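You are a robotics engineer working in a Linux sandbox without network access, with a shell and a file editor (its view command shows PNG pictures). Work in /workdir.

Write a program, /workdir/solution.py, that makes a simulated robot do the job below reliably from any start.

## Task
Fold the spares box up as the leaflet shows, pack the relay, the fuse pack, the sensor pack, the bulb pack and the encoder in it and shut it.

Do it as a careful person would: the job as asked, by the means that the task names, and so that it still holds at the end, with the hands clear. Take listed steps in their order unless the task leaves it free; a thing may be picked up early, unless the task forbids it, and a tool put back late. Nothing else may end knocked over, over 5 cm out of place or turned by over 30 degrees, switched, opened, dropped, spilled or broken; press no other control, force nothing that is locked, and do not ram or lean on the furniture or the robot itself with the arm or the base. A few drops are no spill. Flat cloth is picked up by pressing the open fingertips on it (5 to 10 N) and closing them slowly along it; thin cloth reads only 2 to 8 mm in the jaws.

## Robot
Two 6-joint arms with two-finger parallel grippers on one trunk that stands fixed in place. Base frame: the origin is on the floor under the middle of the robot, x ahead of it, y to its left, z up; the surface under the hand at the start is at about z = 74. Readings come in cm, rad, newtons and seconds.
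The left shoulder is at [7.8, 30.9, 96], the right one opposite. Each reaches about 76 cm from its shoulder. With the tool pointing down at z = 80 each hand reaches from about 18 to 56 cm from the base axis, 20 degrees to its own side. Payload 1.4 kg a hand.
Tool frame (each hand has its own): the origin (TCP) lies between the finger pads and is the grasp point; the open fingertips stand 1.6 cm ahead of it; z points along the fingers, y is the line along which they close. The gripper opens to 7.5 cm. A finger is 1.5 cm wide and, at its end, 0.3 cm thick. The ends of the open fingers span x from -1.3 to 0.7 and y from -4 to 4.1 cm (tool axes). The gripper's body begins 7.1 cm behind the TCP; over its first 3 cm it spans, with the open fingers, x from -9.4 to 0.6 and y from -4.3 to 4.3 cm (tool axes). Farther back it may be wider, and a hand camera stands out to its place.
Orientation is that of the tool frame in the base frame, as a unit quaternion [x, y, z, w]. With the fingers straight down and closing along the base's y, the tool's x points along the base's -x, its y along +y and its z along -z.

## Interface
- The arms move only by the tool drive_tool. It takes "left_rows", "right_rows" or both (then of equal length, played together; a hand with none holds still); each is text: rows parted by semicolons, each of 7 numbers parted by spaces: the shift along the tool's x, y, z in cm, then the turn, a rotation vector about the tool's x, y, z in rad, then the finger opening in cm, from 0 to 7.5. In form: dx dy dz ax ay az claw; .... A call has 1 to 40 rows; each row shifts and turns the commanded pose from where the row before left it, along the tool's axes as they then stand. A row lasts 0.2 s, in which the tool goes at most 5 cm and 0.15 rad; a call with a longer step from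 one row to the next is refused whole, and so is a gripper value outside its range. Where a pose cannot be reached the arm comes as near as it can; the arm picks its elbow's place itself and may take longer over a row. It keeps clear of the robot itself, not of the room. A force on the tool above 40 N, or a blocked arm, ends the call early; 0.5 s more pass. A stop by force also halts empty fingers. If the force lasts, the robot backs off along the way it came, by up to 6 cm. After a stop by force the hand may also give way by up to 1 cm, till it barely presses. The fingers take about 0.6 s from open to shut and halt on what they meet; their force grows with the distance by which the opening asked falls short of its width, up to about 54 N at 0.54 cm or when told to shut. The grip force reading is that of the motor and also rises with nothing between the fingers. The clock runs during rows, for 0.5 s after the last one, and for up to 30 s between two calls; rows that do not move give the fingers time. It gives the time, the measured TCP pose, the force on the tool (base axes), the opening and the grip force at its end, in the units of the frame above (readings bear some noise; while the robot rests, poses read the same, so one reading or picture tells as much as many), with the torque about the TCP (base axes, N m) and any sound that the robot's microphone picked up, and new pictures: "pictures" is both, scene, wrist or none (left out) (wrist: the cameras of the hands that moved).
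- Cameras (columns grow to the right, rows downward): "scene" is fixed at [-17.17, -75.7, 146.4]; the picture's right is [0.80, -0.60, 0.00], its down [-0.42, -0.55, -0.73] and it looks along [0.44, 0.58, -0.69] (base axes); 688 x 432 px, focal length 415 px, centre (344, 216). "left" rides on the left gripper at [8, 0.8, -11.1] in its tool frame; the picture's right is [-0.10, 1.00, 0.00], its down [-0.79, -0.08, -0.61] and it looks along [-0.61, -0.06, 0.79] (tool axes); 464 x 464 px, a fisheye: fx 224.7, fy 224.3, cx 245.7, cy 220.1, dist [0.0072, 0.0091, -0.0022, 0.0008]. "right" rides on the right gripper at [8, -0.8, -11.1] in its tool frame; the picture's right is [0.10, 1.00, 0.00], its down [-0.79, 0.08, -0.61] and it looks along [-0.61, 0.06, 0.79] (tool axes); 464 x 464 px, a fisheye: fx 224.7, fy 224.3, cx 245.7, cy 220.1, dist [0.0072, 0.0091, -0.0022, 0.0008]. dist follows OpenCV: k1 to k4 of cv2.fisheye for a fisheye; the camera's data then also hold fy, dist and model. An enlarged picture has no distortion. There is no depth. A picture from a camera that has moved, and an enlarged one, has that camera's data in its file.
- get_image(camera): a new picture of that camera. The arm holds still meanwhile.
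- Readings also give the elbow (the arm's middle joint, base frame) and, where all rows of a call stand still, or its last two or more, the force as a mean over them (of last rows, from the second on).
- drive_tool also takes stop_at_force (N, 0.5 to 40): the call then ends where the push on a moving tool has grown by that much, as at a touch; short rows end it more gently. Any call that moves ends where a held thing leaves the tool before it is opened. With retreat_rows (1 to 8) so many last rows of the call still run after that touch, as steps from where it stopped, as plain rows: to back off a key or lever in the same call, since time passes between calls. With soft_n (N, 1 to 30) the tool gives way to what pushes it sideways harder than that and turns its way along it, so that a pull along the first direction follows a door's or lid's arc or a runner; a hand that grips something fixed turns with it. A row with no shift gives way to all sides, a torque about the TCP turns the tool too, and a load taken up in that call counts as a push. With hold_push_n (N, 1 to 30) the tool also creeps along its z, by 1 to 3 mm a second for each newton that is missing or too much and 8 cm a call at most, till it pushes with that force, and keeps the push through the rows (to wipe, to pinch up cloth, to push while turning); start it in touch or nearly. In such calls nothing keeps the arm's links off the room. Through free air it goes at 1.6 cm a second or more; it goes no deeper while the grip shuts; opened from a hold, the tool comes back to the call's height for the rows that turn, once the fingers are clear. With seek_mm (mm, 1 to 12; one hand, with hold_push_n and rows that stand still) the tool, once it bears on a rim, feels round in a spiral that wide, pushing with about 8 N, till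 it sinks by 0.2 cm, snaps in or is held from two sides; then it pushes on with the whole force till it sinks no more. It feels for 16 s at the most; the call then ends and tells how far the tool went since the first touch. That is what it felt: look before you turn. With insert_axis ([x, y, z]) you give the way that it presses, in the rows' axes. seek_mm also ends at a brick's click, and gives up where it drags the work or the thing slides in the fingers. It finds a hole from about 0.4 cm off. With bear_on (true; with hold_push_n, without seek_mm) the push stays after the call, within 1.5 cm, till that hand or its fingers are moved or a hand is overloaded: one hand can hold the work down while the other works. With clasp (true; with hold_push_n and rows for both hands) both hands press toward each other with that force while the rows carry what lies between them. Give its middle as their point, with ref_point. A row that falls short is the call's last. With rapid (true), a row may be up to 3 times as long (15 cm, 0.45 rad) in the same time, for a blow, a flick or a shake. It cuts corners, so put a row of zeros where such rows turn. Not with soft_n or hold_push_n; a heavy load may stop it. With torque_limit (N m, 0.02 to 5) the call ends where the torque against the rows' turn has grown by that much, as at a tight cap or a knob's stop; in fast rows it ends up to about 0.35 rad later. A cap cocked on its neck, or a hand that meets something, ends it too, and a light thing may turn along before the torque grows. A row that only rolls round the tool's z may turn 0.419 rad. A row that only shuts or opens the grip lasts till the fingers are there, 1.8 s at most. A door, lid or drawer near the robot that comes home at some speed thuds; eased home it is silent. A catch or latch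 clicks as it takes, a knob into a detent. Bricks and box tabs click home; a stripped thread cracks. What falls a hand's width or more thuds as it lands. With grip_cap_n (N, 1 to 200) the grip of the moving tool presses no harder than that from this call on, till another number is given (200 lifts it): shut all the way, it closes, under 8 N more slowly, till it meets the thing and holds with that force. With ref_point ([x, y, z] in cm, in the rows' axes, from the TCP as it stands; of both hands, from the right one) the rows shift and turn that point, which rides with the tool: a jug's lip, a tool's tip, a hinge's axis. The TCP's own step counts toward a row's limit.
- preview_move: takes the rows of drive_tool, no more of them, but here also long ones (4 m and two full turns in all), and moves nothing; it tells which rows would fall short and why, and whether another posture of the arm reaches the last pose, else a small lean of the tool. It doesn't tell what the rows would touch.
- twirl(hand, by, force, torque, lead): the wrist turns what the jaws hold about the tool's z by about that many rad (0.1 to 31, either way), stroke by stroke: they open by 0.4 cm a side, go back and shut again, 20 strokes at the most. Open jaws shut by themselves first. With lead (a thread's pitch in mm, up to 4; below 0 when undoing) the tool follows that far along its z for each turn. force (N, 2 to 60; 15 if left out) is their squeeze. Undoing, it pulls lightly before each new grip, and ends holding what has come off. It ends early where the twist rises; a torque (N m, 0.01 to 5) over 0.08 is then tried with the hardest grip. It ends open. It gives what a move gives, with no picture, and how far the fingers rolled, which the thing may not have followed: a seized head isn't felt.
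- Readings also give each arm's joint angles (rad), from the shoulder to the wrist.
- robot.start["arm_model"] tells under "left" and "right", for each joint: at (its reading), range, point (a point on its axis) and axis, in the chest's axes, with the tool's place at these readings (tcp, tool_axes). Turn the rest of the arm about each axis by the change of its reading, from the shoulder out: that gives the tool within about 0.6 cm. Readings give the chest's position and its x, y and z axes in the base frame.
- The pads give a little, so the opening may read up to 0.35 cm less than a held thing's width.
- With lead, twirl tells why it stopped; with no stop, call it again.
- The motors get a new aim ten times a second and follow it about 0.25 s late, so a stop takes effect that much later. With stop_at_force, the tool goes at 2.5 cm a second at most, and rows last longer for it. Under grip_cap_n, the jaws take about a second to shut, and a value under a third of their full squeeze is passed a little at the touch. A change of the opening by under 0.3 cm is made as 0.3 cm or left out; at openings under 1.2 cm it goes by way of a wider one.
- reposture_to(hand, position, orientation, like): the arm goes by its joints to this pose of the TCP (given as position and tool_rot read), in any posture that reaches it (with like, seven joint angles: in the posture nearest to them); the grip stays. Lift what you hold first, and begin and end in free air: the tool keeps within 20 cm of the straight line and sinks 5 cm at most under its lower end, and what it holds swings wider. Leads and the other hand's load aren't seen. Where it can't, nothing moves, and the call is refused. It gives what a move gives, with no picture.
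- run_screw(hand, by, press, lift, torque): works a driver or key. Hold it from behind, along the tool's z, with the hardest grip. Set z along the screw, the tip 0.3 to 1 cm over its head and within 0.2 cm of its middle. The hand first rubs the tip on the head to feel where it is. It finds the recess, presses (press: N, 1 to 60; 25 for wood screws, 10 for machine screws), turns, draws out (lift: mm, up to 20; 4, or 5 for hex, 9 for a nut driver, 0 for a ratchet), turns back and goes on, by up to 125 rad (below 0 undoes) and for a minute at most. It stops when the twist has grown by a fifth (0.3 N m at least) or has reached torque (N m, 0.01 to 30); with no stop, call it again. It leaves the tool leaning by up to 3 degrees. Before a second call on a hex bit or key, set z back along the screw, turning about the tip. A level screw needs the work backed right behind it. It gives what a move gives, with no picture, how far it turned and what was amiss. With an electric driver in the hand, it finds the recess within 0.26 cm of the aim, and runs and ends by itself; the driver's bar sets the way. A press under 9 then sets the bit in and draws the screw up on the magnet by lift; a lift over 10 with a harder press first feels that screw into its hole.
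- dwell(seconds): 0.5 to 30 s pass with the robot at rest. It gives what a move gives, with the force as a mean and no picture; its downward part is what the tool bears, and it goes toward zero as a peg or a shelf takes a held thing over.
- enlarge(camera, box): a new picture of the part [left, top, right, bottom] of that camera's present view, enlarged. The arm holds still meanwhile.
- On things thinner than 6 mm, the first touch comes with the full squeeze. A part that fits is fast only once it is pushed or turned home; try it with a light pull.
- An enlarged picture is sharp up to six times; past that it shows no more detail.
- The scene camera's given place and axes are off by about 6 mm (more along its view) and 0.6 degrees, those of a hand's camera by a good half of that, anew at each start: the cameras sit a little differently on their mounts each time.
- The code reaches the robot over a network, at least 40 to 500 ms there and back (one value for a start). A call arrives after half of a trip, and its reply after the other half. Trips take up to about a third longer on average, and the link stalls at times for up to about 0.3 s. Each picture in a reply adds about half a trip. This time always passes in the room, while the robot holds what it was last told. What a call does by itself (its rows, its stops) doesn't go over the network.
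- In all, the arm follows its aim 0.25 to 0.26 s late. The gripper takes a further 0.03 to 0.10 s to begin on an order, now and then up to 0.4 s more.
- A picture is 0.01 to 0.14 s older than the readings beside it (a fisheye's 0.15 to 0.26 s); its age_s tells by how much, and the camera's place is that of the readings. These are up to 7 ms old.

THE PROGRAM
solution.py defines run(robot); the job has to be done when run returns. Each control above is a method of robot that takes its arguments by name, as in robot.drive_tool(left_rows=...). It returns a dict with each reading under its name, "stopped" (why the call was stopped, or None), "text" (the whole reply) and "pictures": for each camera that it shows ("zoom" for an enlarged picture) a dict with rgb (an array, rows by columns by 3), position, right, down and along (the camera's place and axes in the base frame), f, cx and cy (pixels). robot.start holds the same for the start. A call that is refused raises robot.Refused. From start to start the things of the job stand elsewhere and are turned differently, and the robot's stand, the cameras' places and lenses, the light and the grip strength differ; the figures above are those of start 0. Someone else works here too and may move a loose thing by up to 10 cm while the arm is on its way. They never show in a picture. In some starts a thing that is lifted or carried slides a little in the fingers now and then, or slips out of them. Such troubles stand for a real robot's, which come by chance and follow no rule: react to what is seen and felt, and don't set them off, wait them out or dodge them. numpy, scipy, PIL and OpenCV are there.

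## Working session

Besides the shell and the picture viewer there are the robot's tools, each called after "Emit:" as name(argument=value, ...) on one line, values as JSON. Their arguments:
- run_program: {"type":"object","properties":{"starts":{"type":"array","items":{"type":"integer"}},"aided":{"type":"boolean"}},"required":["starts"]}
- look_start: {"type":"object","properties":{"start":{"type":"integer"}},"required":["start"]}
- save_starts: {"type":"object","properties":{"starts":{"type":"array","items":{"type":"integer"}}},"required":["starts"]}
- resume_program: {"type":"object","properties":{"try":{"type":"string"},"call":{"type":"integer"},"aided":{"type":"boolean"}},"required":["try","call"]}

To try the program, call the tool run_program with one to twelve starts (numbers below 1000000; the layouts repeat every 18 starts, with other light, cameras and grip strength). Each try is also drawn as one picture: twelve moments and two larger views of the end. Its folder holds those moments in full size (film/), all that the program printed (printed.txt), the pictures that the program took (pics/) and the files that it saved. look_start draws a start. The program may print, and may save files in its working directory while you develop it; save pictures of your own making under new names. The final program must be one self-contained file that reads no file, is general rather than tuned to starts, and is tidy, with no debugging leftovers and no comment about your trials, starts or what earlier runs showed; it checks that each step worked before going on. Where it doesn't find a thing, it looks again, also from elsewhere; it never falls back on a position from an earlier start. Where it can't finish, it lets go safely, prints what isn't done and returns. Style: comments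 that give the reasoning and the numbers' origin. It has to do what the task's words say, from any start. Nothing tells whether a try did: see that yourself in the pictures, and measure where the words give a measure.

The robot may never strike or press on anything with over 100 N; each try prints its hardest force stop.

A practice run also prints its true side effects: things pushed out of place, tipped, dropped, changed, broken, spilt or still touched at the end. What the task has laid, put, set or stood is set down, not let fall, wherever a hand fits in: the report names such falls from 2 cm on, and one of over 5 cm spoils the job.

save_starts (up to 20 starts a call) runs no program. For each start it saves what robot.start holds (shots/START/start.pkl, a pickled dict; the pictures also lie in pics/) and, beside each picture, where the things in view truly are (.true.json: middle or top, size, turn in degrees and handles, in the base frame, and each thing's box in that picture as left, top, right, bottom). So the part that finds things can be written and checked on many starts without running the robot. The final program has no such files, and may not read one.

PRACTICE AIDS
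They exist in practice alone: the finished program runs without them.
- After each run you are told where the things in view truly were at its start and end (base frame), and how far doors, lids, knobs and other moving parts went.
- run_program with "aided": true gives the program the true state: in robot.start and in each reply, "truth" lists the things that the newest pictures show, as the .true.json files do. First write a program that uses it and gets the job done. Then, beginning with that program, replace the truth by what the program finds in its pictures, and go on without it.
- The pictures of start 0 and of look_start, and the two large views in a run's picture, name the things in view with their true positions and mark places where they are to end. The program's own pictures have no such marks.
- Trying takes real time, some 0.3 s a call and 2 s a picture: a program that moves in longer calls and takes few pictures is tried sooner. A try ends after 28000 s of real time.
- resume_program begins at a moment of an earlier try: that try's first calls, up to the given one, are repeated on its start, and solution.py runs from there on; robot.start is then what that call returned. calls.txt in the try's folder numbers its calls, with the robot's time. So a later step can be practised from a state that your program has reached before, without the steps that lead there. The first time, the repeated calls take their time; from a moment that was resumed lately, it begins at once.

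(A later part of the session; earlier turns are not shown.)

```bash
cd /workdir; cat src/h_ways.py
```

```text
# ---------------------------------------------------------------------------------------------------- ways to work
SIDES = ["right side", "left side"]
FRONT = ["front", "top", "inner", "right tab", "left tab"]
ROLLED = FRONT + ["right front ear", "left front ear"]
END = TIP - .3 * X                     # the middle of the shut fingers' end, which is 1.5 by 0.6 cm


class Way:
    """One way to do a step: the hand, and its key poses and openings in the frame of the box or item. The hand has to
    keep off the box but for the panels in `ignores`. It bears with `force`, or with `least` if it can't do more, on
    the points in `stands`, which need the table under them."""
    cost, force, least, stands, ignores = 0.0, 0.0, 0.0, np.zeros((1, 3)), []
    sweeps = []                        # angles that the creases pass, at which the box must not meet the hand that holds it
    shared = None                      # how many of the key poses that hand stays for, if not for all


def combinations(kind, *fixed, **choices):
    """A way for each combination of the choices, which also serves as its key."""
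    ways = []
    for values in itertools.product(*choices.values()):
        ways.append(kind(*fixed, **dict(zip(choices, values))))
        ways[-1].key = (kind.__name__, *values)
    return ways


def bearing(deg):
    """Unit vectors in a crease's frame, at these angles up from the flat panel."""
    return np.stack([cos(deg), 0 * cos(deg), sin(deg)], -1)


def strip(wall, top, up, bend, out):
    """The point `out` cm along the panel beyond a wall and its top, with the wall at `up` and the rest bent by `bend`."""
    return wall * bearing(up) + top * bearing(up + bend / 2) + out * bearing(up + bend)


class Astride(Way):
    """A hand astride a crease, `station` cm from its middle, closing across it. `sign` says which way round the hand
    is, and `lean` how far it leans along the crease. The crease's frame has x out along the flat panel and z up."""
    CHOICES = dict(hand=HANDS, sign=[1, -1], lean=[-30, -15, 0, 15, 30])

    def __init__(self, name, hand, station, sign, lean):
        self.name, self.hand, self.sign, self.lean, self.cost = name, hand, sign, lean, abs(lean) / 30
        k = NAMES.index(name)
        out, along = np.cross(Z, AXIS[k]), station + 22 * ("wing" in name)
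        self.frame = pose(np.column_stack([out, np.cross(Z, out), Z]), PIVOT[k] + abs(AXIS[k]) * along)

    def finger(self, opening, side):
        """The tip of the outer (1) or inner (-1) finger, in the tool frame."""
        return TIP + np.asarray(side * self.sign * opening / 2)[..., None] * Y

    def at(self, tilt, opening, x, z, side=-1):
        """The pose with that finger's tip at (x, z) of the crease's frame. A positive tilt raises the outer finger."""
        R = turn(Y, -np.asarray(tilt, float)) @ turn(X, self.lean) @ frame(-Z, self.sign * Y)
        place = np.asarray(x)[..., None] * X + (np.asarray(z)[..., None] + .5 * abs(sin(self.lean))) * Z
        return self.frame @ placed(R, place, self.finger(np.asarray(opening, float), side))


class Fold(Astride):
    """One finger pins the card inside the crease, the other works the flap from outside, up to a tilt of `tilt`.
    The two creases of the front wall's top bend as one."""
    force, least = 26.0, 20.0          # with less, the flap levers the pinned panel off the table
    GAP = .6                           # between the outer pad and the flap's edge, for the hand to come down
    HOOKS = 27                         # the angle from which the flap's edge slides up a closing pad (friction 0.5)

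    def __init__(self, box, name, hand, station, sign, lean, tilt):
        super().__init__(name, hand, station, sign, lean)
        self.creases, outer = ("top,inner", "inner") if name == "top" else (name, name)
        x = np.arange(3, 6, .02)
        self.length = x[_inside(NAMES.index(outer), apply(self.frame, x[:, None] * X)) > 0].max()
        self.angle, self.tilt = box[self.creases], tilt
        self.inset = min(5.6, OPEN - self.GAP - self.length * max(cos(self.angle), 0))
        if name == "top":              # squeezed at a high tilt, a flat strip buckles at its second crease only
            best = 33 if self.angle < 4 else 42
            self.cost += (tilt - best) / 5 if tilt >= best else np.inf
        else:
            self.cost += (49 - tilt) / 15 if self.angle < self.HOOKS else abs(42 - tilt) / 15
        # To reach the edge of a flat flap, the outer finger goes down on the table. The pad begins 0.5 cm from the
        # finger's corner on the side of the tool's -x, so a lean to that side lifts the pad off the edge.
        self.level = -3.5 * (self.angle < 10)
        self.cost += (self.angle < 10) * (2.5 if sign * lean > 0 else .5 * bool(lean))
        # The last pose is for a look at the flap's inner face: from straight above, a standing flap is seen edge-on.
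        self.openings, over = np.array([OPEN, OPEN, 6, 3, OPEN, OPEN]), max(self.length * sin(self.angle), 2) + 2.5
        self.poses = self.at([-2, -2, tilt / 2, tilt, tilt, tilt / 2], self.openings, -self.inset, [over, .15, .15, .15, .15, 7])
        self.stands = apply(self.frame, [[-self.inset, 0, 0], [0, 0, 0]])
        self.ignores = list(itertools.compress(NAMES, CARRIES[NAMES.index(name)]))


class Hold(Astride):
    """A grip on both faces of a standing wall, `height` cm up and leaning out by `slant` degrees: to draw the box over
    the table, or to hold it down with that wall upright. If there is a `sway`, a last pose leans it out by that much."""

    def __init__(self, name, hand, station, sign, lean, force=0.0, height=2.2, slant=0, sway=0):
        super().__init__(name, hand, station, sign, lean)
        self.openings, self.force, self.least = np.array([5, 5, 0, 0][:3 + bool(sway)]), force, .6 * force
        slants = np.array([slant, slant, slant, sway])
        out = height * sin(slants) + [.8, .8, 0, 0] if name != "front" else -.34
        self.poses = self.at(-slants, 0, out, np.array([6.5, height, height, height]))[:len(self.openings)]
        self.ignores, self.stands = ROLLED if name == "front" else [name], apply(self.frame, [[-1, 0, 0]]) * (force > 0)


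class Nudge(Hold):
    """A grip on a wing of the raised lid that leans it in."""

    def __init__(self, box, name, hand, station, sign, lean):
        super().__init__(name, hand, station, sign, lean, sway=-16)
        self.poses = inv(box.base) @ box.panels()[NAMES.index("lid")] @ self.poses


class Pinch(Hold):
    """A grip on a front ear that draws it back to 0.3 cm beyond its place."""

    def __init__(self, name, hand, station, sign, lean):
        super().__init__("front", hand, station if "right" in name else -station, sign, lean)
        self.poses = pose(p=-.3 * Y) @ self.poses


class Press(Way):
    """Shut fingers that press on a spot by the lowest corner of their end, to pin the box while the other hand works.
    They lean out from the arm's foot and to one side, and are rolled from the middle of the wrist's range."""
    CHOICES = dict(hand=HANDS, lean=[-15, 0, 15, 30, 42], side=[-32, -16, 0, 16, 32], roll=[-90, -45, 0, 45, 90])

    def __init__(self, arms, base, force, spot, hand, lean, side, roll):
        self.hand, self.force, self.least, self.stands, self.openings = hand, force, .6 * force, np.array([spot]), np.zeros(2)
        self.ignores = ROLLED if spot[2] > 1 else []
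        self.out = base[:3, :3].T @ unit((apply(base, spot) - arms[hand].foot) * [1, 1, 0])
        R = turn(self.out, side) @ turn(np.cross(self.out, Z), lean) @ frame(-Z, -self.out) @ turn(Z, roll)
        self.point = END - np.clip(8 * R[2], -1, 1) * [.75, .3, 0]
        self.poses = placed(R, self.stands + [[0, 0, 6], [0, 0, 0]], self.point)
        # The nearer to the box's middle, the less the box tends to turn about the fingers.
        self.cost = norm(self.stands[0]) / 8 + np.hypot(lean, side) / 40


class Seat(Way):
    """Shut fingers press on the top of the rolled wall, with the 1.5 cm of their ends across it."""
    force, least, ignores = 24.0, 18.0, ROLLED

    def __init__(self, hand, station, sign, lean):
        self.hand, self.stands, self.openings, self.cost = hand, np.array([[station, -7.7, 4.95]]), np.zeros(2), abs(lean) / 20
        self.poses = placed(turn(Y, lean) @ frame(-Z, sign * Y), self.stands + [[0, 0, 5], [0, 0, 0]], END)


class Poke(Way):
    """Shut fingers push an ear round while the other hand holds the box. They lean back so that only their tips
    touch it, low down: a push at its top would tip the side wall in and jam the ear on the card under it, or later
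    bend the wall out. `facing` is the angle from the push to the tool's x at first; the hand follows a share of the turn.
    Where room is short it starts with only a `part` of its lean, since the first degrees take little force."""
    CHOICES = dict(hand=HANDS, facing=range(-150, 181, 30), share=[1, .66, .33, 0], part=[1, .35])
    RADIUS, HEIGHT = 4.3, 1.7

    def __init__(self, box, name, hand, facing, share, part):
        self.name, self.hand, self.ignores = name, hand, [name]
        side = PARENT[NAMES.index(name)]
        mirror = np.r_[np.sign(OUTLINE[NAMES.index(name)].mean(0)), 1]
        way = lambda deg: (cos(deg)[:, None] * Y - sin(deg)[:, None] * X) * mirror
        self.angles = e = np.arange(-27, 151, 3.0)
        ahead, off = way(e + 90), facing + (share - 1) * e
        # Over their last 3.2 cm the fingers widen by 1.3 cm on their backs and by 1.9 cm on the side of the tool's -x.
        lean = 5 + atan(np.hypot(1.3 * sin(off), 1.9 * np.minimum(cos(off), 0)), 3.2)
        R = turn(np.cross(ahead, Z), lean * np.interp(e, [0, 33], [part, 1])) @ frame(-Z, way(e + 90 + off))
        clear = CARD / 2 + np.hypot(.75 * cos(off), .3 * sin(off))
        tips = [9.65, 7.82, self.HEIGHT] * mirror + self.RADIUS * way(e) - clear[:, None] * ahead
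        # On a side wall that leans out, the ear rises as it turns in; tips that got under it would lever the wall down.
        leaning = about(PIVOT[side], AXIS[side], np.clip(box.angles[side], 72, 90) - 92)
        self.path, self.ahead = placed(R, apply(leaning, tips), END), rotate(leaning, ahead)
        self.claws, self.points = 0 * e, np.tile(END, (len(e), 1))
        self.pushes = np.interp(e, [-8, 15, 150], [0, 1, 2.6])[:, None] * self.ahead
        keys = self.path[np.searchsorted(e, [-27, 0, 30, 63, 105, 150])]
        self.poses = np.concatenate([raised(keys[:1], 6), keys, raised(keys[3:4], 6)])
        self.openings, self.cost = np.zeros(len(self.poses)), lean.mean() / 25 + 1.5 * (1 - part)


class Roll(Astride):
    """A fingertip gets under the raised edge of the front strip, pushes it up till the wall stands, and bends the inner
    wall over and down. The other finger then meets it from outside the front wall."""
    WALL, TOP, INNER = 4.79, .68, 4.67
    NEAR, PLAIN, FAR = .8, 1.8, 3.0    # levers: how far beyond the top's creases the tip may push
    ignores, sweeps = FRONT, [{"front": 90, "top": half, "inner": half} for half in (15, 30, 45, 60)]

    def __init__(self, box, lever, hand, station, sign, lean, tilt):
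        super().__init__("front", hand, station, sign, lean)
        first, rise = np.clip(box["top,inner"], 0, 150), np.arange(np.clip(box["front"] - 6, 0, 84), 90, 3)
        self.angles = bend = np.r_[first + 0 * rise, np.linspace(first, 180, int((180 - first) / 3) + 1)]
        up, self.bent = np.r_[rise, np.full(len(bend) - len(rise), 90)], len(rise)
        # The edge rides on the finger's back, which is 22 degrees steeper than the finger, till the strip is steeper still.
        edge, back = strip(self.WALL, self.TOP, up, bend, self.INNER), 112 + tilt
        # The top's two creases lie so close that a push far out bends only the weaker one, and the tabs then hang too
        # high. So the tip goes to `lever` cm from them till the top is bent: at once if there is room under the edge, else
        # when the wall stands, since friction from sliding there in the rise would bend the top instead of the wall.
        overlap, most = np.clip((edge[0, 2] - .8) / sin(back), 1.47, 2.1), self.INNER - lever
        overlap = np.minimum(np.interp(bend - first, [0, 30], [overlap, most]), np.interp(bend, [110, 145], [most, 1.47]))
        tips = edge - overlap[:, None] * bearing(np.maximum(up + bend, back)) + .3 * bearing(np.maximum(up + np.minimum(bend, 120), back) - 90)
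        tips[:, 2] = np.maximum(tips[:, 2], .35)
        tilts = np.maximum(np.interp(bend, [0, 60, 90, 160], [tilt, max(tilt, -46), max(tilt, -37), 0]) + up - 90, tilt)
        # The outer fingertip stays 1 cm below the front wall's top. Once the push on the strip is downward, it has to
        # hold that wall against the ears, or the strip would come to lie on them.
        outside = (np.where(up < 90, .15, np.interp(bend, [55, 90], [1, .15])) - (tips * bearing(up - 90)).sum(1)) / np.maximum(sin(up - tilts), .3)
        below = ((tips * bearing(up)).sum(1) - 3.8) / np.maximum(-cos(up - tilts), .1)
        widest = np.maximum((tips[:, 2] - 2.5) / sin(-tilt), outside * (bend > 90))          # it keeps 2.5 cm off the table
        self.claws = np.clip(np.minimum(np.maximum(outside, below), widest), 0, OPEN)
        # While the edge rides on the finger, friction lifts it, and that needs a push along the strip.
        # A strip that is steep already needs less of it, and would fold under it.
        along = np.interp(up + bend, [back, back + 25], [4 * np.interp(first, [30, 50], [1, .4]), -.5])
        rising = (np.interp(up + bend, [first, first + 9], [-.5, 1.8])[:, None] * bearing(up + bend + 90) -
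                  along[:, None] * bearing(up + bend / 2) + np.interp(first, [45, 90], [0, 3.5]) * bearing(up + 90))
        start = tips[0] + 1.5 * bearing(max(up[0] + first, 90) - 90)
        if box["front"] > 30 and first > 82:
            # A wall that has sprung open half-way is pushed up by the outer finger, with the inner one out of the way.
            tilts[:self.bent], self.claws[:self.bent] = tilt, OPEN
            tips[:self.bent] = 3.2 * bearing(rise) + .15 * bearing(rise - 90) + OPEN * bearing(180 + tilt)
            rising, start = np.interp(up, [up[0], 90], [0, 5])[:, None] * bearing(up + 90), tips[0] + 2.5 * X
        inward, down = (np.interp(bend, [0, 15, 45, 90, 115, 150, 180], f)
                        for f in ([1.5, 3.5, 3.5, 3, 3, 2.2, 1.5], [0, 0, 2, 7, 7.5, 5.5, 4]))
        down *= np.interp(bend, [110, 145], [(self.PLAIN + self.TOP) / (lever + self.TOP), 1])
        self.pushes = rotate(self.frame, np.where(up[:, None] < 90, rising, -np.c_[inward, 0 * bend, down]))
        self.path, self.points = self.at(tilts, self.claws, tips[:, 0], tips[:, 2]), self.finger(self.claws, -1)
        self.ahead = rotate(self.frame, bearing(up + bend + 90))
        claw, now = min(self.claws[0] + 2.5 * (first > 60), OPEN), strip(self.WALL, self.TOP, box["front"], first, self.INNER)
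        entry = self.at(tilts[0], claw, max(now[0] + 2, start[0]), np.array([max(now[2], start[2], 3) + 3, start[2]]))
        keys = np.r_[0, self.bent // 2, np.linspace(self.bent, len(bend) - 1, 5).astype(int)]
        self.poses = np.concatenate([entry, self.path[keys], self.at([10], 0, -.34, 1.8)])
        self.openings, self.cost = np.r_[claw, claw, self.claws[keys], 0], self.cost + (50 + tilt) / 20


class Hoist(Astride):
    """A grip on the inner wall, which pulls the front wall upright and the strip beyond it straight again."""
    STEEP = 36                         # bent farther, a strip gives a push too little lever: it folds, and the wall stays down
    ignores, sweeps = FRONT, [{"front": up, "top": 0, "inner": 0} for up in (60, 90)]

    def __init__(self, box, hand, station, sign, lean):
        super().__init__("front", hand, station, sign, lean)
        self.angles = up = np.arange(90, box["front"] - 1, -3)[::-1]
        held = lambda up, slope: self.at(slope - 90, 0, *strip(Roll.WALL, Roll.TOP, up, slope - up, 2.4).T[::2])
        self.path = held(up, np.linspace(box["front,top,inner"], 88, len(up)))
        self.claws, self.points, self.ahead = 0 * up, np.tile(TIP, (len(up), 1)), rotate(self.frame, bearing(up + 90))
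        self.pushes, self.rest = np.linspace(1, 3, len(up))[:, None] * self.ahead, held(50, 80)
        self.poses = np.array([self.path[0] @ pose(p=-6 * Z), *self.path[[0, 0, len(up) // 2, -1]], self.rest @ pose(p=-7 * Z)])
        self.openings = np.array([3.5, 3.5, 0, 0, 0, 5])       # opened wider, the lower finger would meet the table


class Raise(Hold):
    """A grip on the lid's flap or one of its wings, which swings the lid and the back wall up as one piece."""
    ANGLE = 56

    def __init__(self, box, name, hand, station, sign, lean):
        super().__init__(name, hand, station, sign, lean)
        swing = lambda deg: about(PIVOT[NAMES.index("back")], X, deg)
        self.angles = np.arange(self.ANGLE, min(box["back"], 40), -1.5)[::-1]
        self.path, self.claws, self.points = swing(self.angles) @ self.poses[2], 0 * self.angles, np.tile(TIP, (len(self.angles), 1))
        # A slight pull along the lid keeps its own crease straight.
        self.ahead, self.pushes = rotate(swing(self.angles), Z), rotate(swing(self.angles), [0, 2, 3])
        self.rest = swing(.6 * (self.ANGLE - 14)) @ self.poses[2]
        self.poses = np.concatenate([inv(box.base) @ box.panels()[NAMES.index("lid")] @ self.poses, self.path[[len(self.path) // 2, -1]]])
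        self.openings = np.r_[self.openings, 0, 0]


class Shut(Astride):
    """The outer finger gets under the raised lid, pushes it up and bends it over the box. From ALONE degrees on, its
    push holds the box down by itself. The flap, whose crease can't be set beyond 90 degrees, would land on the front
    wall at LANDS degrees, so from NEAR on the inner finger stands before it, ready to tuck it in."""
    WALL, LID, LEVER, ALONE, NEAR, LANDS = 4.84, 15.32, 11, 51, 69, 77
    ignores, shared, sweeps = NAMES, 7, [{"back": 90, "lid": lid} for lid in (20, 32, 44, ALONE + 3)]

    def __init__(self, box, hand, station, sign, lean, tilt):
        super().__init__("back", hand, station, sign, lean)
        alone = box["back,lid"] > 90 + self.ALONE - 4      # a lid that has stayed this far down is met from above
        first, rise = np.clip(box["lid"], 0, (self.NEAR if alone else self.ALONE) - 3), np.arange(np.clip(box["back"], 0, 84) - 3, 90, 3)
        self.angles = bend = np.r_[first + 0 * rise, np.arange(90, first, -1.5)[::-1]]
        up, self.bent = np.r_[rise, np.full(len(bend) - len(rise), 90)], len(rise)
        edge, slope = strip(self.WALL, 0, up, bend, self.LID), up + bend
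        # The lid's edge rides on the finger's pad till the lid is the steeper of the two.
        inset = np.interp(slope, [50, 90], [2.2, self.LID - self.LEVER])
        self.tips = edge - inset[:, None] * bearing(np.maximum(slope, 90 + tilt)) + .2 * bearing(slope - 90)
        tilts = np.interp(slope - 90, [0, 35, 50, 75, 84], [tilt, max(tilt, -34), -20, -5, -10])
        self.claws = np.full(len(bend), OPEN)
        self.path, self.points = self.at(tilts, OPEN, self.tips[:, 0], self.tips[:, 2], 1), self.finger(self.claws, 1)
        self.ahead = rotate(self.frame, bearing(slope + 90))
        self.pushes = 2 * self.ahead
        last = [self.tuck(self.NEAR, OPEN), self.tuck(self.LANDS + 3, 4), self.path[-1]]
        if alone:
            self.shared, self.poses = 0, np.array([raised(self.path[0], 8), self.path[0], *last])
        else:
            entry = raised(self.path[:1], -.5) @ pose(p=[[0, 0, -9], [0, 0, -2]])
            self.poses = np.array([*entry, *self.path[np.r_[0, self.bent // 2, self.bent, np.searchsorted(bend, [33, self.ALONE])]], *last])
        self.openings = np.r_[np.full(len(self.poses) - 2, OPEN), 4, OPEN]
        self.cost += (50 + tilt) / 20

    def tuck(self, lid, opening):
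        """The outer finger on the lid at this angle, and the hand tilted so that the inner one just clears the front wall:
        a push high on the flap would press the lid down instead of bending the flap."""
        x, _, z = self.tips[np.searchsorted(self.angles, lid)]
        return self.at(np.interp(lid, [self.NEAR, self.LANDS + 3], [19, 14]), opening, x, z, 1)


class Carry(Way):
    """A grip on an item, across its width or its length, with `spare` cm more opening than it needs. The hand leans
    only about the line along which it closes, so that both fingertips stay equally low, 0.45 cm over the table."""
    stands = NOTHING

    def __init__(self, item, hand, lengthwise, lean, spare):
        self.hand, self.width, self.cost = hand, item.size[1 - lengthwise], abs(lean) / 30 + lengthwise + (3 - spare) / 2
        heights = .45 + .75 * abs(sin(lean)) + .8 * cos(lean) + np.array([7.5, 3, 0])
        self.poses = placed(turn(Z, 90 * lengthwise) @ turn(Y, lean) @ frame(-Z, X), np.outer(heights, Z), END - .8 * Z)
        self.openings = np.full(3, min(self.width + spare, OPEN))


class Rake(Press):
    """Shut fingers press on an item that no grip can get at, and slide it by `shift`."""
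    CHOICES = dict(hand=HANDS, lean=[-20, 0, 20, 45, 54, 62], side=range(-48, 49, 16), roll=range(-90, 91, 45))

    def __init__(self, arms, item, shift, **slant):
        super().__init__(arms, item.T, 6.0, (0, 0, item.size[2]), **slant)
        self.shift, self.ignores = shift, []
        # The hand comes in from the side that the item is to go to, where there is room.
        self.poses, self.openings = pose(p=np.outer([.5, 0, 1, 1], shift)) @ self.poses[[0, 1, 1, 0]], np.zeros(4)
        self.stands = np.array([1.4 * self.shift])
```

```bash
cd /workdir; sed -n 255,540p src/j_job.py
```

```text
            push = rotate(base, way.pushes[part]) + forward * ahead + aside
            if hands.follow(h, base @ way.path[part], way.claws[part], (push, way.points[part]), step=1.5):
                raise Failed("the %s hand was stopped at the %s" % (h, way.name))
            tip = apply(hands.pose(h), way.points[goal])
            reached = max(reached, norm(tips[:goal + 1] - tip).argmin())
            lag, off = (tips[goal] - tip) @ ahead[-1], tips[reached] - tip
            off -= off @ ahead[-1] * ahead[-1]
            forward, aside = np.clip(forward + 1.2 * lag, -5, most), np.clip(aside + off, -4, 4)
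            print("    goal %.0f at %.0f lag %.1f off" % (way.angles[goal], way.angles[reached], lag), (tip - tips[goal]) @ base[:3, :3], "fw %.1f op %.1f g%.0f" % (forward, hands.opening(h), hands.now[h + "_gripper_force"]))  # dbg
            if goal == last and lag < .3:
                break
        return way.angles[reached]

    def get_under(self, way):
        """Gets a fingertip under a panel's raised edge."""
        h, base = way.hand, self.box.base
        self.hands.settle(h, base @ raised(way.poses[1], .7), within=.25)
        self.hands.follow(h, base @ way.poses[1], still=1)
        self.hands.follow(h, base @ way.path[0], way.claws[0], (rotate(base, way.pushes[0]), way.points[0]), step=1.5, still=1)
        if way.name == "front": self.tell(way, "under")  # dbg

    def push_up(self, way, first, last):
        """Pushes a wall up by the panel beyond it, along this part of the way's path."""
        base, rise = self.box.base, np.r_[first:last:3, last]
        if self.hands.follow(way.hand, base @ way.path[rise], way.claws[rise], (rotate(base, way.pushes[rise]), TIP), step=1.5):
            raise Failed("the %s hand was stopped at the %s wall" % (way.hand, way.name))
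        self.tell(way, "up")  # dbg

    # ------------------------------------------------------------------------------------------------ walls and ears
    def pin(self, way, force, tilt, opening, claw=None, on=-1, **options):
        """Tilts and closes the hand while its inner finger pins the card where it is. The push bears on the point
        `on`, from -1 at the inner finger to 1 at the outer one."""
        tilt, opening = np.broadcast_arrays(np.atleast_1d(tilt), opening)
        # With both tips down the push is shared; it passes to the inner one as the outer one rises.
        point = way.finger(opening, np.interp(tilt, [-2, 3], [-.6, -1]) + on + 1)
        return self.hands.follow(way.hand, self.box.base @ way.at(tilt, opening, -way.inset, -.4), opening if claw is None else claw,
                                 (-force * Z, point), step=1.2, **options)

    def lift(self, way, force):
        """A flap that lies too flat to get behind is taken up by friction: the outer pad presses on its edge with 12 N,
        and the hand tilts and closes so that the pad follows the edge's arc."""
        hands, length, angle = self.hands, way.length, way.angle
        touch = way.inset + length * cos(angle)
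        for force in force * np.array([.92, .8, .7]):      # the pad's first touch jolts the force toward the robot's limit
            if not (self.pin(way, force, way.level, touch + .1, still=1) or
                    self.pin(way, force, way.level, touch, touch - 1, still=3, grip_cap_n=12)):
                break
        self.tell(way, "edge %.2f" % touch)  # dbg
        inset = np.clip(hands.opening(way.hand) + .1 - length * cos(angle), way.inset - .6, way.inset + .6)
        a = np.arange(angle + 4, 80, 4)
        x, z, up = length * cos(a) + inset, length * sin(a) - CARD / 2, length * sin(angle) - CARD / 2
        opening = np.sqrt(x * x + z * z - up * up)
        tilt = atan(z, x) - atan(up, opening)
        return self.pin(way, force, tilt[tilt < way.tilt], opening[tilt < way.tilt], opening[tilt < way.tilt] - .9)

    def hook(self, way, force, last):
        """The outer finger closes on a raised flap till it stands, then climbs its back and bends it over to `last`."""
        a, level = np.linspace(80, last, 10), np.arange(OPEN, way.inset + .9, -.5)
        r = np.interp(a, [80, 130], [1, min(way.length - 1.3, (way.inset * sin(way.tilt) - .1) / sin(140 - way.tilt))])
        x, z = r * cos(a) + CARD * sin(a) + way.inset, r * sin(a) - CARD * cos(a) - CARD / 2
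        tilt, opening = np.minimum(np.r_[0 * level, atan(z, x)], way.tilt), np.r_[level, np.maximum(np.hypot(x, z), 1.3)]
        return self.pin(way, force, tilt, opening, on=np.interp(np.r_[0 * level, a], [135, 165], [-1, -.55]), grip_cap_n=15, still=1)

    def fold(self, goals, stations=(-5, -2.5, 0, 2.5, 5), tilts=(49, 42, 35, 28)):
        """Folds flaps up, pass by pass. `goals` has for each the angle that it is to stay at, and the one that it is
        bent to. A flap that falls short again and again is bent farther each time, and in the end may stay a little lower."""
        hands, short, least = self.hands, Counter(), {name: goal[0] for name, goal in goals.items()}
        creases = {name: "top,inner" if name == "top" else name for name in goals}
        todo = lambda: [n for n in goals if self.box[creases[n]] < least[n]]
        ranges = lambda name: {creases[name]: (0, 30 if name == "top" else 95)}
        review = lambda name: self.inspect(ranges(name), eye=(0, 20 * ("flap" in goals), 27))

        def once():
            way, _ = self.plan(lambda: [way for n in todo() for way in combinations(
                Fold, self.box, name=[n], station=[s * (.6 if "wing" in n else 1) for s in stations], tilt=tilts, **Astride.CHOICES)])
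            h, hooks, (enough, last) = way.hand, way.angle >= way.HOOKS, goals[way.name]
            self.approach(way)
            hands.settle(h, self.box.base @ way.at(-2, OPEN, -way.inset, 1), within=.15)
            force = self.bear(h, self.box.base @ way.at(way.level, OPEN, -way.inset, -.4), way.finger(OPEN, -.6), way.force)
            stopped = self.hook(way, force, last + 4 * min(short[way.name], 2)) if hooks else self.lift(way, force)
            if stopped:
                hands.play(h, hands.aim[h], OPEN, still=2)
            else:
                self.tell(way, "bent")  # dbg
                hands.wait(SETTING if hooks or way.name == "top" else 3)
            # The hand opens with a light hold on the card, and rises straight off it so as not to drag it along.
            along = rotate(inv(self.box.base @ way.frame), hands.pose(h)[:3, 2])
            tilt = atan(along[0], -along[2])
            if not stopped:
                self.pin(way, 10, tilt, np.linspace(hands.opening(h), OPEN, 4)[1:])
            away = way.at([tilt, tilt, tilt, tilt / 2], OPEN, -way.inset, [.15, 1.5, 3, 7])
            hands.follow(h, self.box.base @ [*away, way.poses[-1] if hooks else way.at(-2, OPEN, -way.inset, 7)], OPEN)
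            self.look(h, ranges(way.name), 3) or review(way.name)
            short[way.name] += enough - 14 < way.angle
            least[way.name] = enough - 2 * np.clip(short[way.name] - 1, 0, 3)
            if way.name not in todo():
                least[way.name] = enough - 6       # from now on only a knock counts, not the scatter of the pictures
            elif self.box[way.creases] < way.angle + 2:
                raise Failed("the %s does not stay up" % way.name)

        # Work on one flap may knock another down, so they are all looked at again at the end.
        for names in ([], goals if len(goals) > 1 else []):
            for name in names:
                review(name)
            self.until(lambda: not todo(), once, lambda: review(self.tried[1] if self.tried[0] == "Fold" else todo()[0]), 12)

    def pins(self, spots, force):
        return combinations(Press, self.hands.arm, self.box.base, force, spot=spots, **Press.CHOICES)

    def fold_ears(self):
        hands, todo = self.hands, lambda: [n for n in EARS if self.box[n] < 73]
        # The box is pinned by its base, or by a panel that still lies flat.
        spots = [(x, y, CARD / 2) for x in (-4, 0, 4) for y in (-4, 0, 4)] + [(0, y, CARD / 2) for y in (-10.5, 10.5, 17)]

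        def once():
            way, holder = self.both(lambda: combinations(Poke, self.box, name=todo(), **Poke.CHOICES), lambda: self.pins(spots, 18))
            h, base, back = way.hand, self.box.base, np.flatnonzero(way.angles >= 63)[::-3]
            hands.settle(h, base @ way.path[0])
            self.shove(way, 0, len(way.path) - 1, 12, 8)
            hands.wait(SETTING)
            hands.follow(h, base @ way.path[back], push=(rotate(base, way.pushes[back]) * np.linspace(.6, 0, len(back))[:, None], END), step=2)
            hands.follow(h, base @ way.poses[-1])
            self.let_go(holder)
            hands.box = self.box.bent({way.name: 82})
            self.inspect({way.name: (0, 95), NAMES[PARENT[NAMES.index(way.name)]]: (60, 93)})
            if way.name in todo():
                raise Failed("the %s does not stay in" % way.name)

        self.until(lambda: not todo(), once, lambda: self.inspect({n: (0, 95) for n in todo()}), 8)

    # ------------------------------------------------------------------------------------------------ the front
    def straighten(self, name):
        """A crease's friction holds a side, an ear or a wing anywhere within some 7 degrees; a pinch takes it to the right end."""
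        ways = (self.planner.grips([name]) if name in SIDES else
                combinations(Pinch, name=[name], station=[4, 5], **Astride.CHOICES) if name in EARS else
                combinations(Nudge, self.box, name=[name], station=[-2, 0, 2], **Astride.CHOICES))
        found = self.planner.choose(ways, [], self.box.base[None], litter=self.hands.litter())
        if found:
            print("straighten", found.way.key)  # dbg
            self.approach(found.way)
            self.grasp(found.way)
            self.hands.follow(found.way.hand, self.box.base @ found.way.poses[-1], step=1.5, still=1)
            self.let_go(found.way)
            self.hands.box = self.box.bent({name: min(self.box[name] + 4, 89)})

    def rock(self, way):
        """The tabs meet the base 20 degrees early. Tilted outward, the inner pad draws the wall up and over. Upright
        again, so that it does not jam, a light grip then slides to the wall's foot and drags the tabs into their slots."""
        hands, h, base = self.hands, way.hand, self.box.base

        def squeeze(tilt, height, down, grip):
            hands.follow(h, base @ way.at(tilt, 0, -.34, height), 0, (3 * base[:3, 1] - down * Z, TIP), step=2, still=3, grip_cap_n=grip)
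            self.tell(way, "squeeze %d %.1f %d %d" % (tilt, height, down, grip))  # dbg
            if hands.opening(h) < .3:
                raise Failed("the front wall is not between the fingers")

        for stage in ((-8, 1.6, 0, 200), (0, 1.6, 0, 200), (0, .5, 20, 10), (0, .5, 20, 6), (0, .5, 14, 40), (8, .5, 14, 40)):
            if hands.clicks < 2:
                squeeze(*stage)
        squeeze(0, .8, 0, 20)
        hands.follow(h, hands.pose(h), 5, still=3)
        hands.follow(h, raised(hands.pose(h), 9), grip_cap_n=200)

    def swaying(self):
        """The grips that hold the box by a side wall while the front comes up: by one that leans far out, if any does."""
        grips = self.planner.grips([n for n in SIDES if self.box[n] < 62] or SIDES, force=18.0, sway=11)
        if not grips:
            raise Failed("a side wall has fallen")
        return grips

    def roll(self, levers):
        """The front ears stop the front wall at upright only if a side wall stands true, so the other hand grips one.
        But an ear that stands out a little over the flat wall would lock it by friction. So till the wall is 18 degrees
        short of upright, that hand leans its side out, which lifts the ear's tip to where the wall can push it in."""
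        hands = self.hands
        tilts = [-50] if self.box["front"] < 20 else [-50, -42, -34]       # only a flat hand gets under a low edge
        choices = (lambda: combinations(Roll, self.box, levers[0], station=[-2, 0, 2], tilt=tilts, **Astride.CHOICES),
                   self.swaying)
        self.plan(*choices)
        # The inner wall would come down on an ear that stands farther in than the wall's top is wide.
        for name in [n for n in SIDES if self.box[n] < 82] + [n for n in EARS[2:] if self.box[n] > 94]:
            self.straighten(name)
        way, holder = self.both(*choices)
        hands.clicks, steep = 0, max(way.bent - 6, 0)
        hands.follow(holder.hand, self.box.base @ holder.poses[3], push=(-holder.force * Z, TIP), step=1.2)
        self.tell(holder, "swayed")  # dbg
        self.get_under(way)
        self.push_up(way, 0, steep)
        hands.follow(holder.hand, self.box.base @ holder.poses[2], push=(-holder.force * Z, TIP), step=1.2)
        self.tell(holder, "righted")  # dbg
        self.push_up(way, steep, way.bent)
        if apply(inv(self.box.base) @ hands.pose(way.hand), way.points[way.bent])[1] < apply(way.path, way.points)[way.bent, 1] - 1.6:
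            raise Failed("the front wall does not come up")
        levers.pop(0)
        if self.shove(way, way.bent, len(way.path) - 7, 7, 12) < 145:
            raise Failed("the inner wall does not go down")
        self.rock(way)
        self.let_go(holder)

    def swing(self, way, holder):
        """Swings a wall up by a grip on a panel beyond it, lets its crease set, and lets go where it comes to rest."""
        hands, h = self.hands, way.hand
        self.grasp(way)
        self.tell(way, "gripped")  # dbg
        self.shove(way, 0, len(way.path) - 1, 12, 8)
        hands.wait(SETTING)
        self.tell(way, "swung")  # dbg
        hands.follow(h, self.box.base @ way.rest, step=1.5)
        self.let_go(holder)
        here = hands.pose(h)
        hands.follow(h, [here, here, here @ pose(p=-7 * Z)], [3, 5, 5], step=2)

    def hoist(self):
        way, holder = self.both(lambda: combinations(Hoist, self.box, station=[-2, 0, 2], **Astride.CHOICES), self.swaying)
        self.hands.follow(holder.hand, self.box.base @ holder.poses[3], push=(-holder.force * Z, TIP), step=1.2)
        self.swing(way, holder)

    def seat(self):
        """Presses on the rolled wall's top till its tabs click home."""
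        hands = self.hands
        way, _ = self.both(lambda: combinations(Seat, hand=HANDS, station=[-4, 0, 4], sign=[1, -1], lean=[-20, 0, 20]), list)
        hands.settle(way.hand, self.box.base @ raised(way.poses[1], 1), within=.2)
        for force in (8, 16, 24):
            if hands.clicks < 2:
                hands.follow(way.hand, [self.box.base @ raised(way.poses[1], -.3)] * 2, push=(-force * Z, TIP), step=1.2)
        self.let_go(way)

    def close_front(self):
        hands, presses, levers = self.hands, [], [Roll.PLAIN, Roll.PLAIN, Roll.FAR] * 4
        rolled = dict.fromkeys(FRONT[:3] + SIDES + EARS[2:], 90)
        review = lambda: self.inspect({"front": (0, 72), "top,inner": (0, 66)}, rolled, (0, -8, 26))

        def once():
            fallen = {name: (52, 95) for name in SIDES if self.box[name] <= 50}
            if fallen:                                     # work on its ears has knocked a side down, too far for a grip
                self.fold(fallen, (-1, 0, 1))
            if self.box["front,top,inner"] < 19:           # a slight bend lets a finger under the strip's edge
                self.fold({"top": (23, 0)}, (-1, 0, 1), (49, 42, 33))
            if self.box["front"] < 25 and self.box["top,inner"] > Hoist.STEEP:
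                if self.box["inner"] > self.box["top"] - 5:      # the second crease has gone weak; a short lever spares it
                    levers[0] = Roll.NEAR
                self.hoist()
                self.inspect({"front": (0, 72), "top,inner": (0, 66)}, eye=(0, -8, 26))
                if self.box["front"] < 25:
                    raise Failed("the front wall does not stay up")
            if self.box["front"] < 80:
                self.roll(levers)
            elif len(presses) % 2 == 0:
                way, _ = self.both(lambda: combinations(Hold, name=["front"], station=[-2, 0, 2], force=[18.0], **Astride.CHOICES), list)
                presses.append(way)
                self.grasp(way)
                self.rock(way)
            else:
                presses.append(self.seat())
                self.planner.spurned.append(self.tried)
            review()
            if self.box["front"] < 80:
                raise Failed("the front wall springs open")

        self.until(lambda: self.box["front"] >= 80 and (hands.clicks >= 2 or len(presses) > 5), once, review, 8)

    # ------------------------------------------------------------------------------------------------ the items
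    def carry(self, item, way, turned, goal, boxed=False):
        """Takes the item up and sets it down at `goal`, which moves along with the box if `boxed`."""
        hands, h, self.tried = self.hands, way.hand, way.key
        print("carry", item.name, way.key, item.T[:2, 3], "->", goal[:2, 3])  # dbg
        before = item.T
        hands.park(OTHER[h])
        self.hover(way, before @ turned)
        if not self.sight([hands.picture(h)], item, 13, 1.1):
            self.seek(item)
            hands.park(OTHER[h])
        source = item.T @ turned
        print("   seen off by", (inv(before) @ item.T)[:2, 3], "%.0f" % heading(inv(before) @ item.T), hands.robot.item(item))  # dbg
        if np.isinf(self.planner.costs([way], source[None], -3)) or self.planner.gap(way, source, hands.litter(item), self.box) < -.5:
            raise Failed("the %s has been moved" % item.name)
        if norm(hands.pose(h)[:3, 3] - (source @ way.poses[0])[:3, 3]) > 2.5:
            self.hover(way, source)
        hands.settle(h, source @ way.poses[1])
        hands.follow(h, source @ way.poses[2], push=(-Z, TIP), step=1.5)
        if apply(hands.pose(h), TIP)[2] > apply(source @ way.poses[2], TIP)[2] + 1:
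            raise Failed("a finger has landed on the %s" % item.name)
        hands.play(h, hands.aim[h], 0, still=1, grip_cap_n=20)
        print("   width %.2f" % hands.opening(h), "tip", apply(inv(source) @ hands.pose(h), TIP))  # dbg
        hands.loose.remove(item)
        hands.carrier = h
```

```bash
cd /workdir; cat src/i_plan.py; sed -n 1,250p src/f_hands.py | grep -n "def \|class "
```

```text
# ---------------------------------------------------------------------------------------------------- planning
Plan = namedtuple("Plan", "way holder place cost")


class Planner:
    """Chooses among the ways to do a step, and among the places that the box or an item could be taken to."""
    FOOTING = 4.5                      # a step may shift the box by some cm, so its weight keeps this far from the table's edge

    def __init__(self, hands):
        self.hands, self.spurned = hands, []             # the keys of the ways that have failed

    def blame(self, way):
        """What a way pays for failures: 2 for each of its own, and less for those of ways that differ in some choices."""
        return sum(2 * np.prod([1 if a == b else .2 if isinstance(a, str) else .6 for a, b in zip(key, way.key)])
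                   for key in self.spurned if key[0] == way.key[0])

    def costs(self, ways, bases, margin=5):
        """[way, place]: low for a plain way with stiff postures, far from the joints' stops and near where the arm is;
        infinite if it comes within `margin` degrees of a stop, meets the room, can't push hard enough or would bear on air."""
        table, chunk = np.full((len(ways), len(bases)), np.inf), 1 + 20000 // max(len(bases), 1)
        for h, arm in self.hands.arm.items():
            own = [k for k, way in enumerate(ways) if way.hand == h]
            for some in (np.array(own[k:k + chunk]) for k in range(0, len(own), chunk)):
                poses, stands, force, least = (np.array([getattr(ways[k], name) for k in some]) for name in ("poses", "stands", "force", "least"))
                cost = np.array([ways[k].cost + self.blame(ways[k]) for k in some])
                w, b = np.nonzero((lookup(self.hands.room.inland, apply(bases[:, None], stands[:, None])) > 1).all(-1))
                for key in (1, -2):                      # two key poses rule out most pairs
                    fits = arm.room(arm.solve(bases[b] @ poses[w, key])) > margin
                    w, b = w[fits], b[fits]
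                    fits = (self.hands.room.gap(apply((bases[b] @ poses[w, key])[:, None], PALM[:, :3])) > PALM[:, 3]).all(1)
                    w, b = w[fits], b[fits]
                q = arm.solve(bases[b, None] @ poses[w])
                room, soft = arm.room(q).min(1), arm.softness(q[:, 1:]).max(1)
                total = cost[w] + 10 / np.maximum(room, 4) + (soft * force[w] / 10) ** 2 + .2 * norm(q[:, 0] - self.hands.joints(h))
                table[some[w], b] = np.where((room > margin) & (soft * least[w] < arm.LEAD), total, np.inf)
        return table

    def ranked(self, ways, base, margin=5):
        """The ways that are possible at this place, cheapest first."""
        costs = self.costs(ways, base[None], margin)[:, 0]
        return [ways[k] for k in np.argsort(costs) if costs[k] < np.inf]

    def postures(self, way, base):
        """The way's postures and openings, and its aims too: the robot keeps those off itself, and a push puts them
        some cm aside."""
        arm = self.hands.arm[way.hand]
        q = arm.solve(base @ way.poses)
        return np.vstack([q, q + arm.give(q, -way.force * Z, TIP)]), np.tile(way.openings, 2)

    def gap(self, way, base, litter=NOTHING, box=None):
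        """The least room that a way leaves to the room, the litter, the box (at `base` unless given) and the joints' stops."""
        arm, (q, openings) = self.hands.arm[way.hand], self.postures(way, base)
        cloud = np.vstack([(box or Box(base, self.hands.box.angles)).cloud(way.ignores), litter])
        centres, radii = arm.balls(q, openings)
        return min((to_platform(centres) - radii).min() - 1, (np.minimum(q - arm.low, arm.high - q).min() - .02) * 20,
                   self.hands.clearance(way.hand, q[:len(q) // 2], way.openings, cloud[cloud[:, 2] > TABLE + .6], tips=False).min())

    def mate(self, way, holders, costs, base, litter, spare):
        """The number of the cheapest holder that keeps 1.5 cm from the working arm, and off the panels that it moves.
        Holders that don't fit at this place at all get an infinite cost."""
        arm, fit = self.hands.arm[OTHER[way.hand]], [k for k in np.argsort(costs) if costs[k] < np.inf and holders[k].hand != way.hand]
        centres, radii = self.hands.arm[way.hand].balls(*(part[:way.shared] for part in self.postures(way, base)))
        centres, radii = centres.reshape(-1, 3), np.tile(radii + 1.2 + spare, len(centres))
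        gap = lambda c, r, centres, radii: (cdist(c.reshape(-1, 3), centres) - radii).min(1).reshape(c.shape[:-1]) - r
        still = list(itertools.compress(NAMES, ~CARRIES[NAMES.index(way.name)]))
        swept = np.vstack([Box(base, self.hands.box.angles).bent(angles).cloud(still) for angles in way.sweeps] + [np.zeros(3)])
        for first in range(0, min(len(fit), 600), 100):
            some = np.array(fit[first:first + 100])
            c, r = arm.balls(arm.solve(base @ np.array([holders[k].poses[-1] for k in some])), 0)
            free = gap(c, r, centres, radii).min(1) > 0
            for k in some[free][gap(c[free], r, swept, 0).min(1, initial=np.inf) > 0][:12]:
                if self.gap(holders[k], base, litter) < spare:
                    costs[k] = np.inf
                    continue
                balls = arm.balls(*self.postures(holders[k], base))
                if gap(*balls, centres, radii).min() > 0 and (not way.shared or gap(*balls, swept, 0).min() > 0):
                    return k
        return None

    def choose(self, ways, holders, bases, effort=0, litter=NOTHING, allowed=lambda place: True, spare=.3):
        """The best way and place that leave `spare` cm of room, with a way for the other hand to hold the box if
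        `holders` are given."""
        margin = 3 + 7 * spare             # near the end of the reach, a cm moves a joint by some 7 degrees
        own, second = self.costs(ways, bases, margin) + effort, {}
        rank = own.copy()
        if holders:                        # a sample of the holders tells roughly how well each place can be held
            some = holders[::1 + len(holders) * len(bases) // 200000]
            rough = self.costs(some, bases, margin)
            for h in HANDS:
                rank[[w.hand == h for w in ways]] += rough[[w.hand != h for w in some]].min(0, initial=np.inf)
        budget = 2500
        while budget > 0 and np.isfinite(rank.min(initial=np.inf)):
            w, b = np.unravel_index(rank.argmin(), rank.shape)
            rank[w, b], budget = np.inf, budget - 1
            rank[w] += .05                 # so that one hopeless way, or place, doesn't use up all the tries
            rank[:, b] += .02
            if self.gap(ways[w], bases[b], litter) < spare:
                continue
            if not allowed(b):
                rank[:, b] = np.inf
                continue
            if not holders:
                return Plan(ways[w], None, b, own[w, b])
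            if b not in second:
                second[b] = self.costs(holders, bases[b:b + 1], margin)[:, 0]
            k = self.mate(ways[w], holders, second[b], bases[b], litter, spare)
            if k is not None:
                return Plan(ways[w], holders[k], b, own[w, b] + second[b][k])
            budget -= 20
            rank[w] += .15
        return None

    def grips(self, walls=SIDES, force=0.0, height=2.2, stations=(-3, 0, 3), sway=0):
        # The locked front leaves a side 3 degrees of play, and one that is left leaning in would catch the lid's wing.
        box = self.hands.box
        return combinations(Hold, name=[n for n in walls if box[n] > 50], hand=HANDS, station=stations, sign=[1, -1],
                            lean=range(-36, 37, 12), force=[force], height=[height], slant=[4 * (box["front"] >= 80)], sway=[sway])

    def sweep(self, goal):
        """The ground that the box covers on its way to `goal`."""
        box = self.hands.box
        cloud = np.vstack([Box(base, box.angles).cloud() for base in blend(box.base, goal, np.linspace(0, 1, 7))])
        return cloud[cloud[:, 2] < TABLE + 5.5] * [1, 1, 0] + TABLE * Z

    def footing(self, bases):
        """How far the box's base and its centre of weight are from the table's edge, were it at these places."""
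        box = self.hands.box
        return np.min([lookup(self.hands.room.inland, apply(bases, p)) for p in (np.zeros(3), apply(inv(box.base), box.cloud().mean(0)))], 0)

    def places(self, litter):
        """Where the box can be drawn to by a standing wall, beginning with where it is: the places, the effort for
        each, and a function that gives the grip for one of them."""
        room, box = self.hands.room, self.hands.box
        grips = [way for way in self.ranked(self.grips(), box.base) if self.gap(way, box.base, litter) > .3][:60]
        # Only while the box lies about crosswise before the robot can the hands get at all of its parts.
        steps = np.array(list(itertools.product(np.arange(26, 51, 1.5), np.arange(-27.5, 11, 2.5), range(-35, 36, 7))))
        steps -= [*box.base[:2, 3], wrapped(2 * heading(box.base)) / 2]
        moved = lambda d: pose(turn(Z, heading(box.base) + d[:, 2]), box.base[:3, 3] + d * [1, 1, 0])
        rim, cloud = (apply(inv(box.base), p) for p in (apply(box.panels()[RIM_PANEL[::3]], RIM[::3]), box.cloud()))
        # The box's weight stays well on the table, and on its way it keeps 1.5 cm from all that has to stay.
        steps = steps[self.footing(moved(steps)) > 6]
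        least = min(1.5, room.gap(apply(box.base, rim)).min())
        for part in (1, .75, .5, .25):
            steps = steps[room.gap(apply(moved(part * steps)[:, None], rim)).min(1) >= least - (part < 1) * .5]
        cost = np.maximum(self.costs(grips, moved(steps)), self.costs(grips, moved(steps / 2))) + self.costs(grips, box.base[None])
        effort = norm(steps * [1, 1, .3]) / 12 + .2 * cost.min(0, initial=np.inf) + .4 * np.maximum(9 - self.footing(moved(steps)), 0)
        low, way = cKDTree(cloud[cloud[:, 2] < 5.5] * [1, 1, 0]), inv(np.array([moved(part * steps) for part in np.linspace(1, .2, 5)]))
        for item in self.hands.loose:
            met = low.query(apply(way, item.T[:3, 3]) * [1, 1, 0], distance_upper_bound=9)[0].min(0) < item.size[0] / 2 + 2
            effort[met] += 20 if item.stuck else 1.2
        keep = np.isfinite(effort)
        bases, cost = np.concatenate([box.base[None], moved(steps[keep])]), cost[:, keep]

        def grip(place):
            ends = blend(box.base, bases[place], [.5, 1])
            return next((grips[k] for k in np.argsort(cost[:, place - 1])[:8]
                         if cost[k, place - 1] < np.inf and min(self.gap(grips[k], base, litter) for base in ends) > .5), None)

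        return bases, np.r_[0 if self.footing(box.base) > self.FOOTING else np.inf, effort[keep]], grip

    def spots(self, item, zone=NOTHING):
        """Poses on the table at which an item lies clear of everything, and a cost for each: it is better off far from
        the box and the `zone`, with 1.5 cm more room than it needs, and where several pictures have shown bare table."""
        room, p = self.hands.room, GRID[::4, ::4].reshape(-1, 3)
        p = p[np.min([norm((p - arm.foot)[:, :2]) for arm in self.hands.arm.values()], 0) < 68]
        apart = lambda cloud: cdist(p[:, :2], cloud[:, :2]).min(1, initial=np.inf) - item.size[0] / 2
        free = apart(np.vstack([self.hands.box.cloud(), zone]))
        spare = np.min([lookup(room.inland, p) - 2.5, lookup(room.to_things, p) - 4, lookup(room.to_tall, p) - 5.5,
                        free - 1.8, apart(self.hands.litter(item)) - 2], 0)
        effort = np.maximum(15 - free, 0) / 4 + 2 * (lookup(room.to_doubt, p) < 4) + 3 * np.maximum(1.5 - spare, 0)
        return pose(turn(Z, np.arange(0, 360, 45.0)[:, None]), p[spare > 0]).reshape(-1, 4, 4), np.tile(effort[spare > 0], 8)

    def carries(self, item):
        return combinations(Carry, item, hand=HANDS, lengthwise=[0, 1] if item.size[1] < item.size[0] < 6 else [0],
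                            lean=[-47, -40, -30, -15, 0, 15, 30, 40, 47], spare=[3, 1.6])

    def landing(self, item, way, goals, costs, boxed):
        """The number of the cheapest goal at which this grip can set the item down. In the box the fingers need room
        only to let go; on the table, to take the item again."""
        parting, litter = Carry(item, *way.key[1:-1], spare=1 if boxed else 3), self.hands.litter(item)
        return next((k for k in np.argsort(costs)[:120]
                     if costs[k] < np.inf and self.gap(parting, goals[k], litter, self.hands.box) > (-.1 if boxed else 1)), None)

    def transfer(self, item, goals, effort=0, boxed=False):
        """The best grip that can take the item up and set it down at one of the goals: the way, its turn against the
        item, and the goal. A pack that is gripped up to 18 degrees askew turns square as the fingers close."""
        box, litter, grips = self.hands.box, self.hands.litter(item), self.carries(item)
        yaws = np.arange(0, 360, 15.0) if item.name == "encoder" else np.array([0, 180, 18, -18, 162, 198.0])
        turns = pose(turn(Z, yaws))
        up = self.costs(grips, item.T @ turns, 3) + (item.name != "encoder") * (yaws % 180 > 0)
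        grips, up = list(itertools.compress(grips, np.isfinite(up).any(1))), up[np.isfinite(up).any(1)]
        down = self.costs(grips, goals, 5 if boxed else 10) + effort
        for g in np.argsort(up.min(1, initial=np.inf) + down.min(1, initial=np.inf)):
            s = next((k for k in np.argsort(up[g]) if up[g, k] < np.inf and self.gap(grips[g], item.T @ turns[k], litter, box) > .1), None)
            t = None if s is None else self.landing(item, grips[g], goals, down[g], boxed)
            if t is not None:
                return grips[g], turns[s], goals[t]
        return None

    def by_way(self, item, slots):
        """A transfer to a spot on the table from which another grip can take the item on to one of the slots."""
        grips, (goals, effort) = self.carries(item), self.spots(item)
        grips = [way for way, costs in zip(grips, self.costs(grips, slots, 8)) if self.landing(item, way, slots, costs, True) is not None]
        costs = self.costs(grips, goals, 10) + effort / 3
        best = costs.min(0, initial=np.inf)
        good = [k for k in np.argsort(best)[:600]
                if grips and self.landing(item, grips[costs[:, k].argmin()], goals[[k]], best[[k]], False) == 0]
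        return self.transfer(item, goals[good], best[good])
9:class Hands:
12:    def __init__(self, robot):
22:    def call(self, name, **arguments):
29:    def joints(self, h):
32:    def pose(self, h):
35:    def opening(self, h):
38:    def litter(self, but=None):
41:    def play(self, h, postures, claws=None, lead=0, step=4.0, still=0, repairs=8, pictures="none", **options):
74:    def stopped(self, h, claw, repairs):
81:    def follow(self, h, poses, claws=None, push=None, **options):
86:    def settle(self, h, T, claw=None, within=.25, **options):
98:    def resync(self, h):
110:    def wait(self, seconds):
113:    def clearance(self, h, q, opening, cloud, other=None, tips=True):
126:    def route(self, h, goal, claw):
133:        def short(a, b):
159:    def travel(self, h, goal, claw=None, alone=False, **options):
182:    def park(self, h, alone=False):
186:    def withdraw(self):
202:    def retire(self):
210:    def picture(self, camera):
221:    def viewpoints(self, h, points, near, far, count=4000):
234:    def vantage(self, points, eye, used=()):
```

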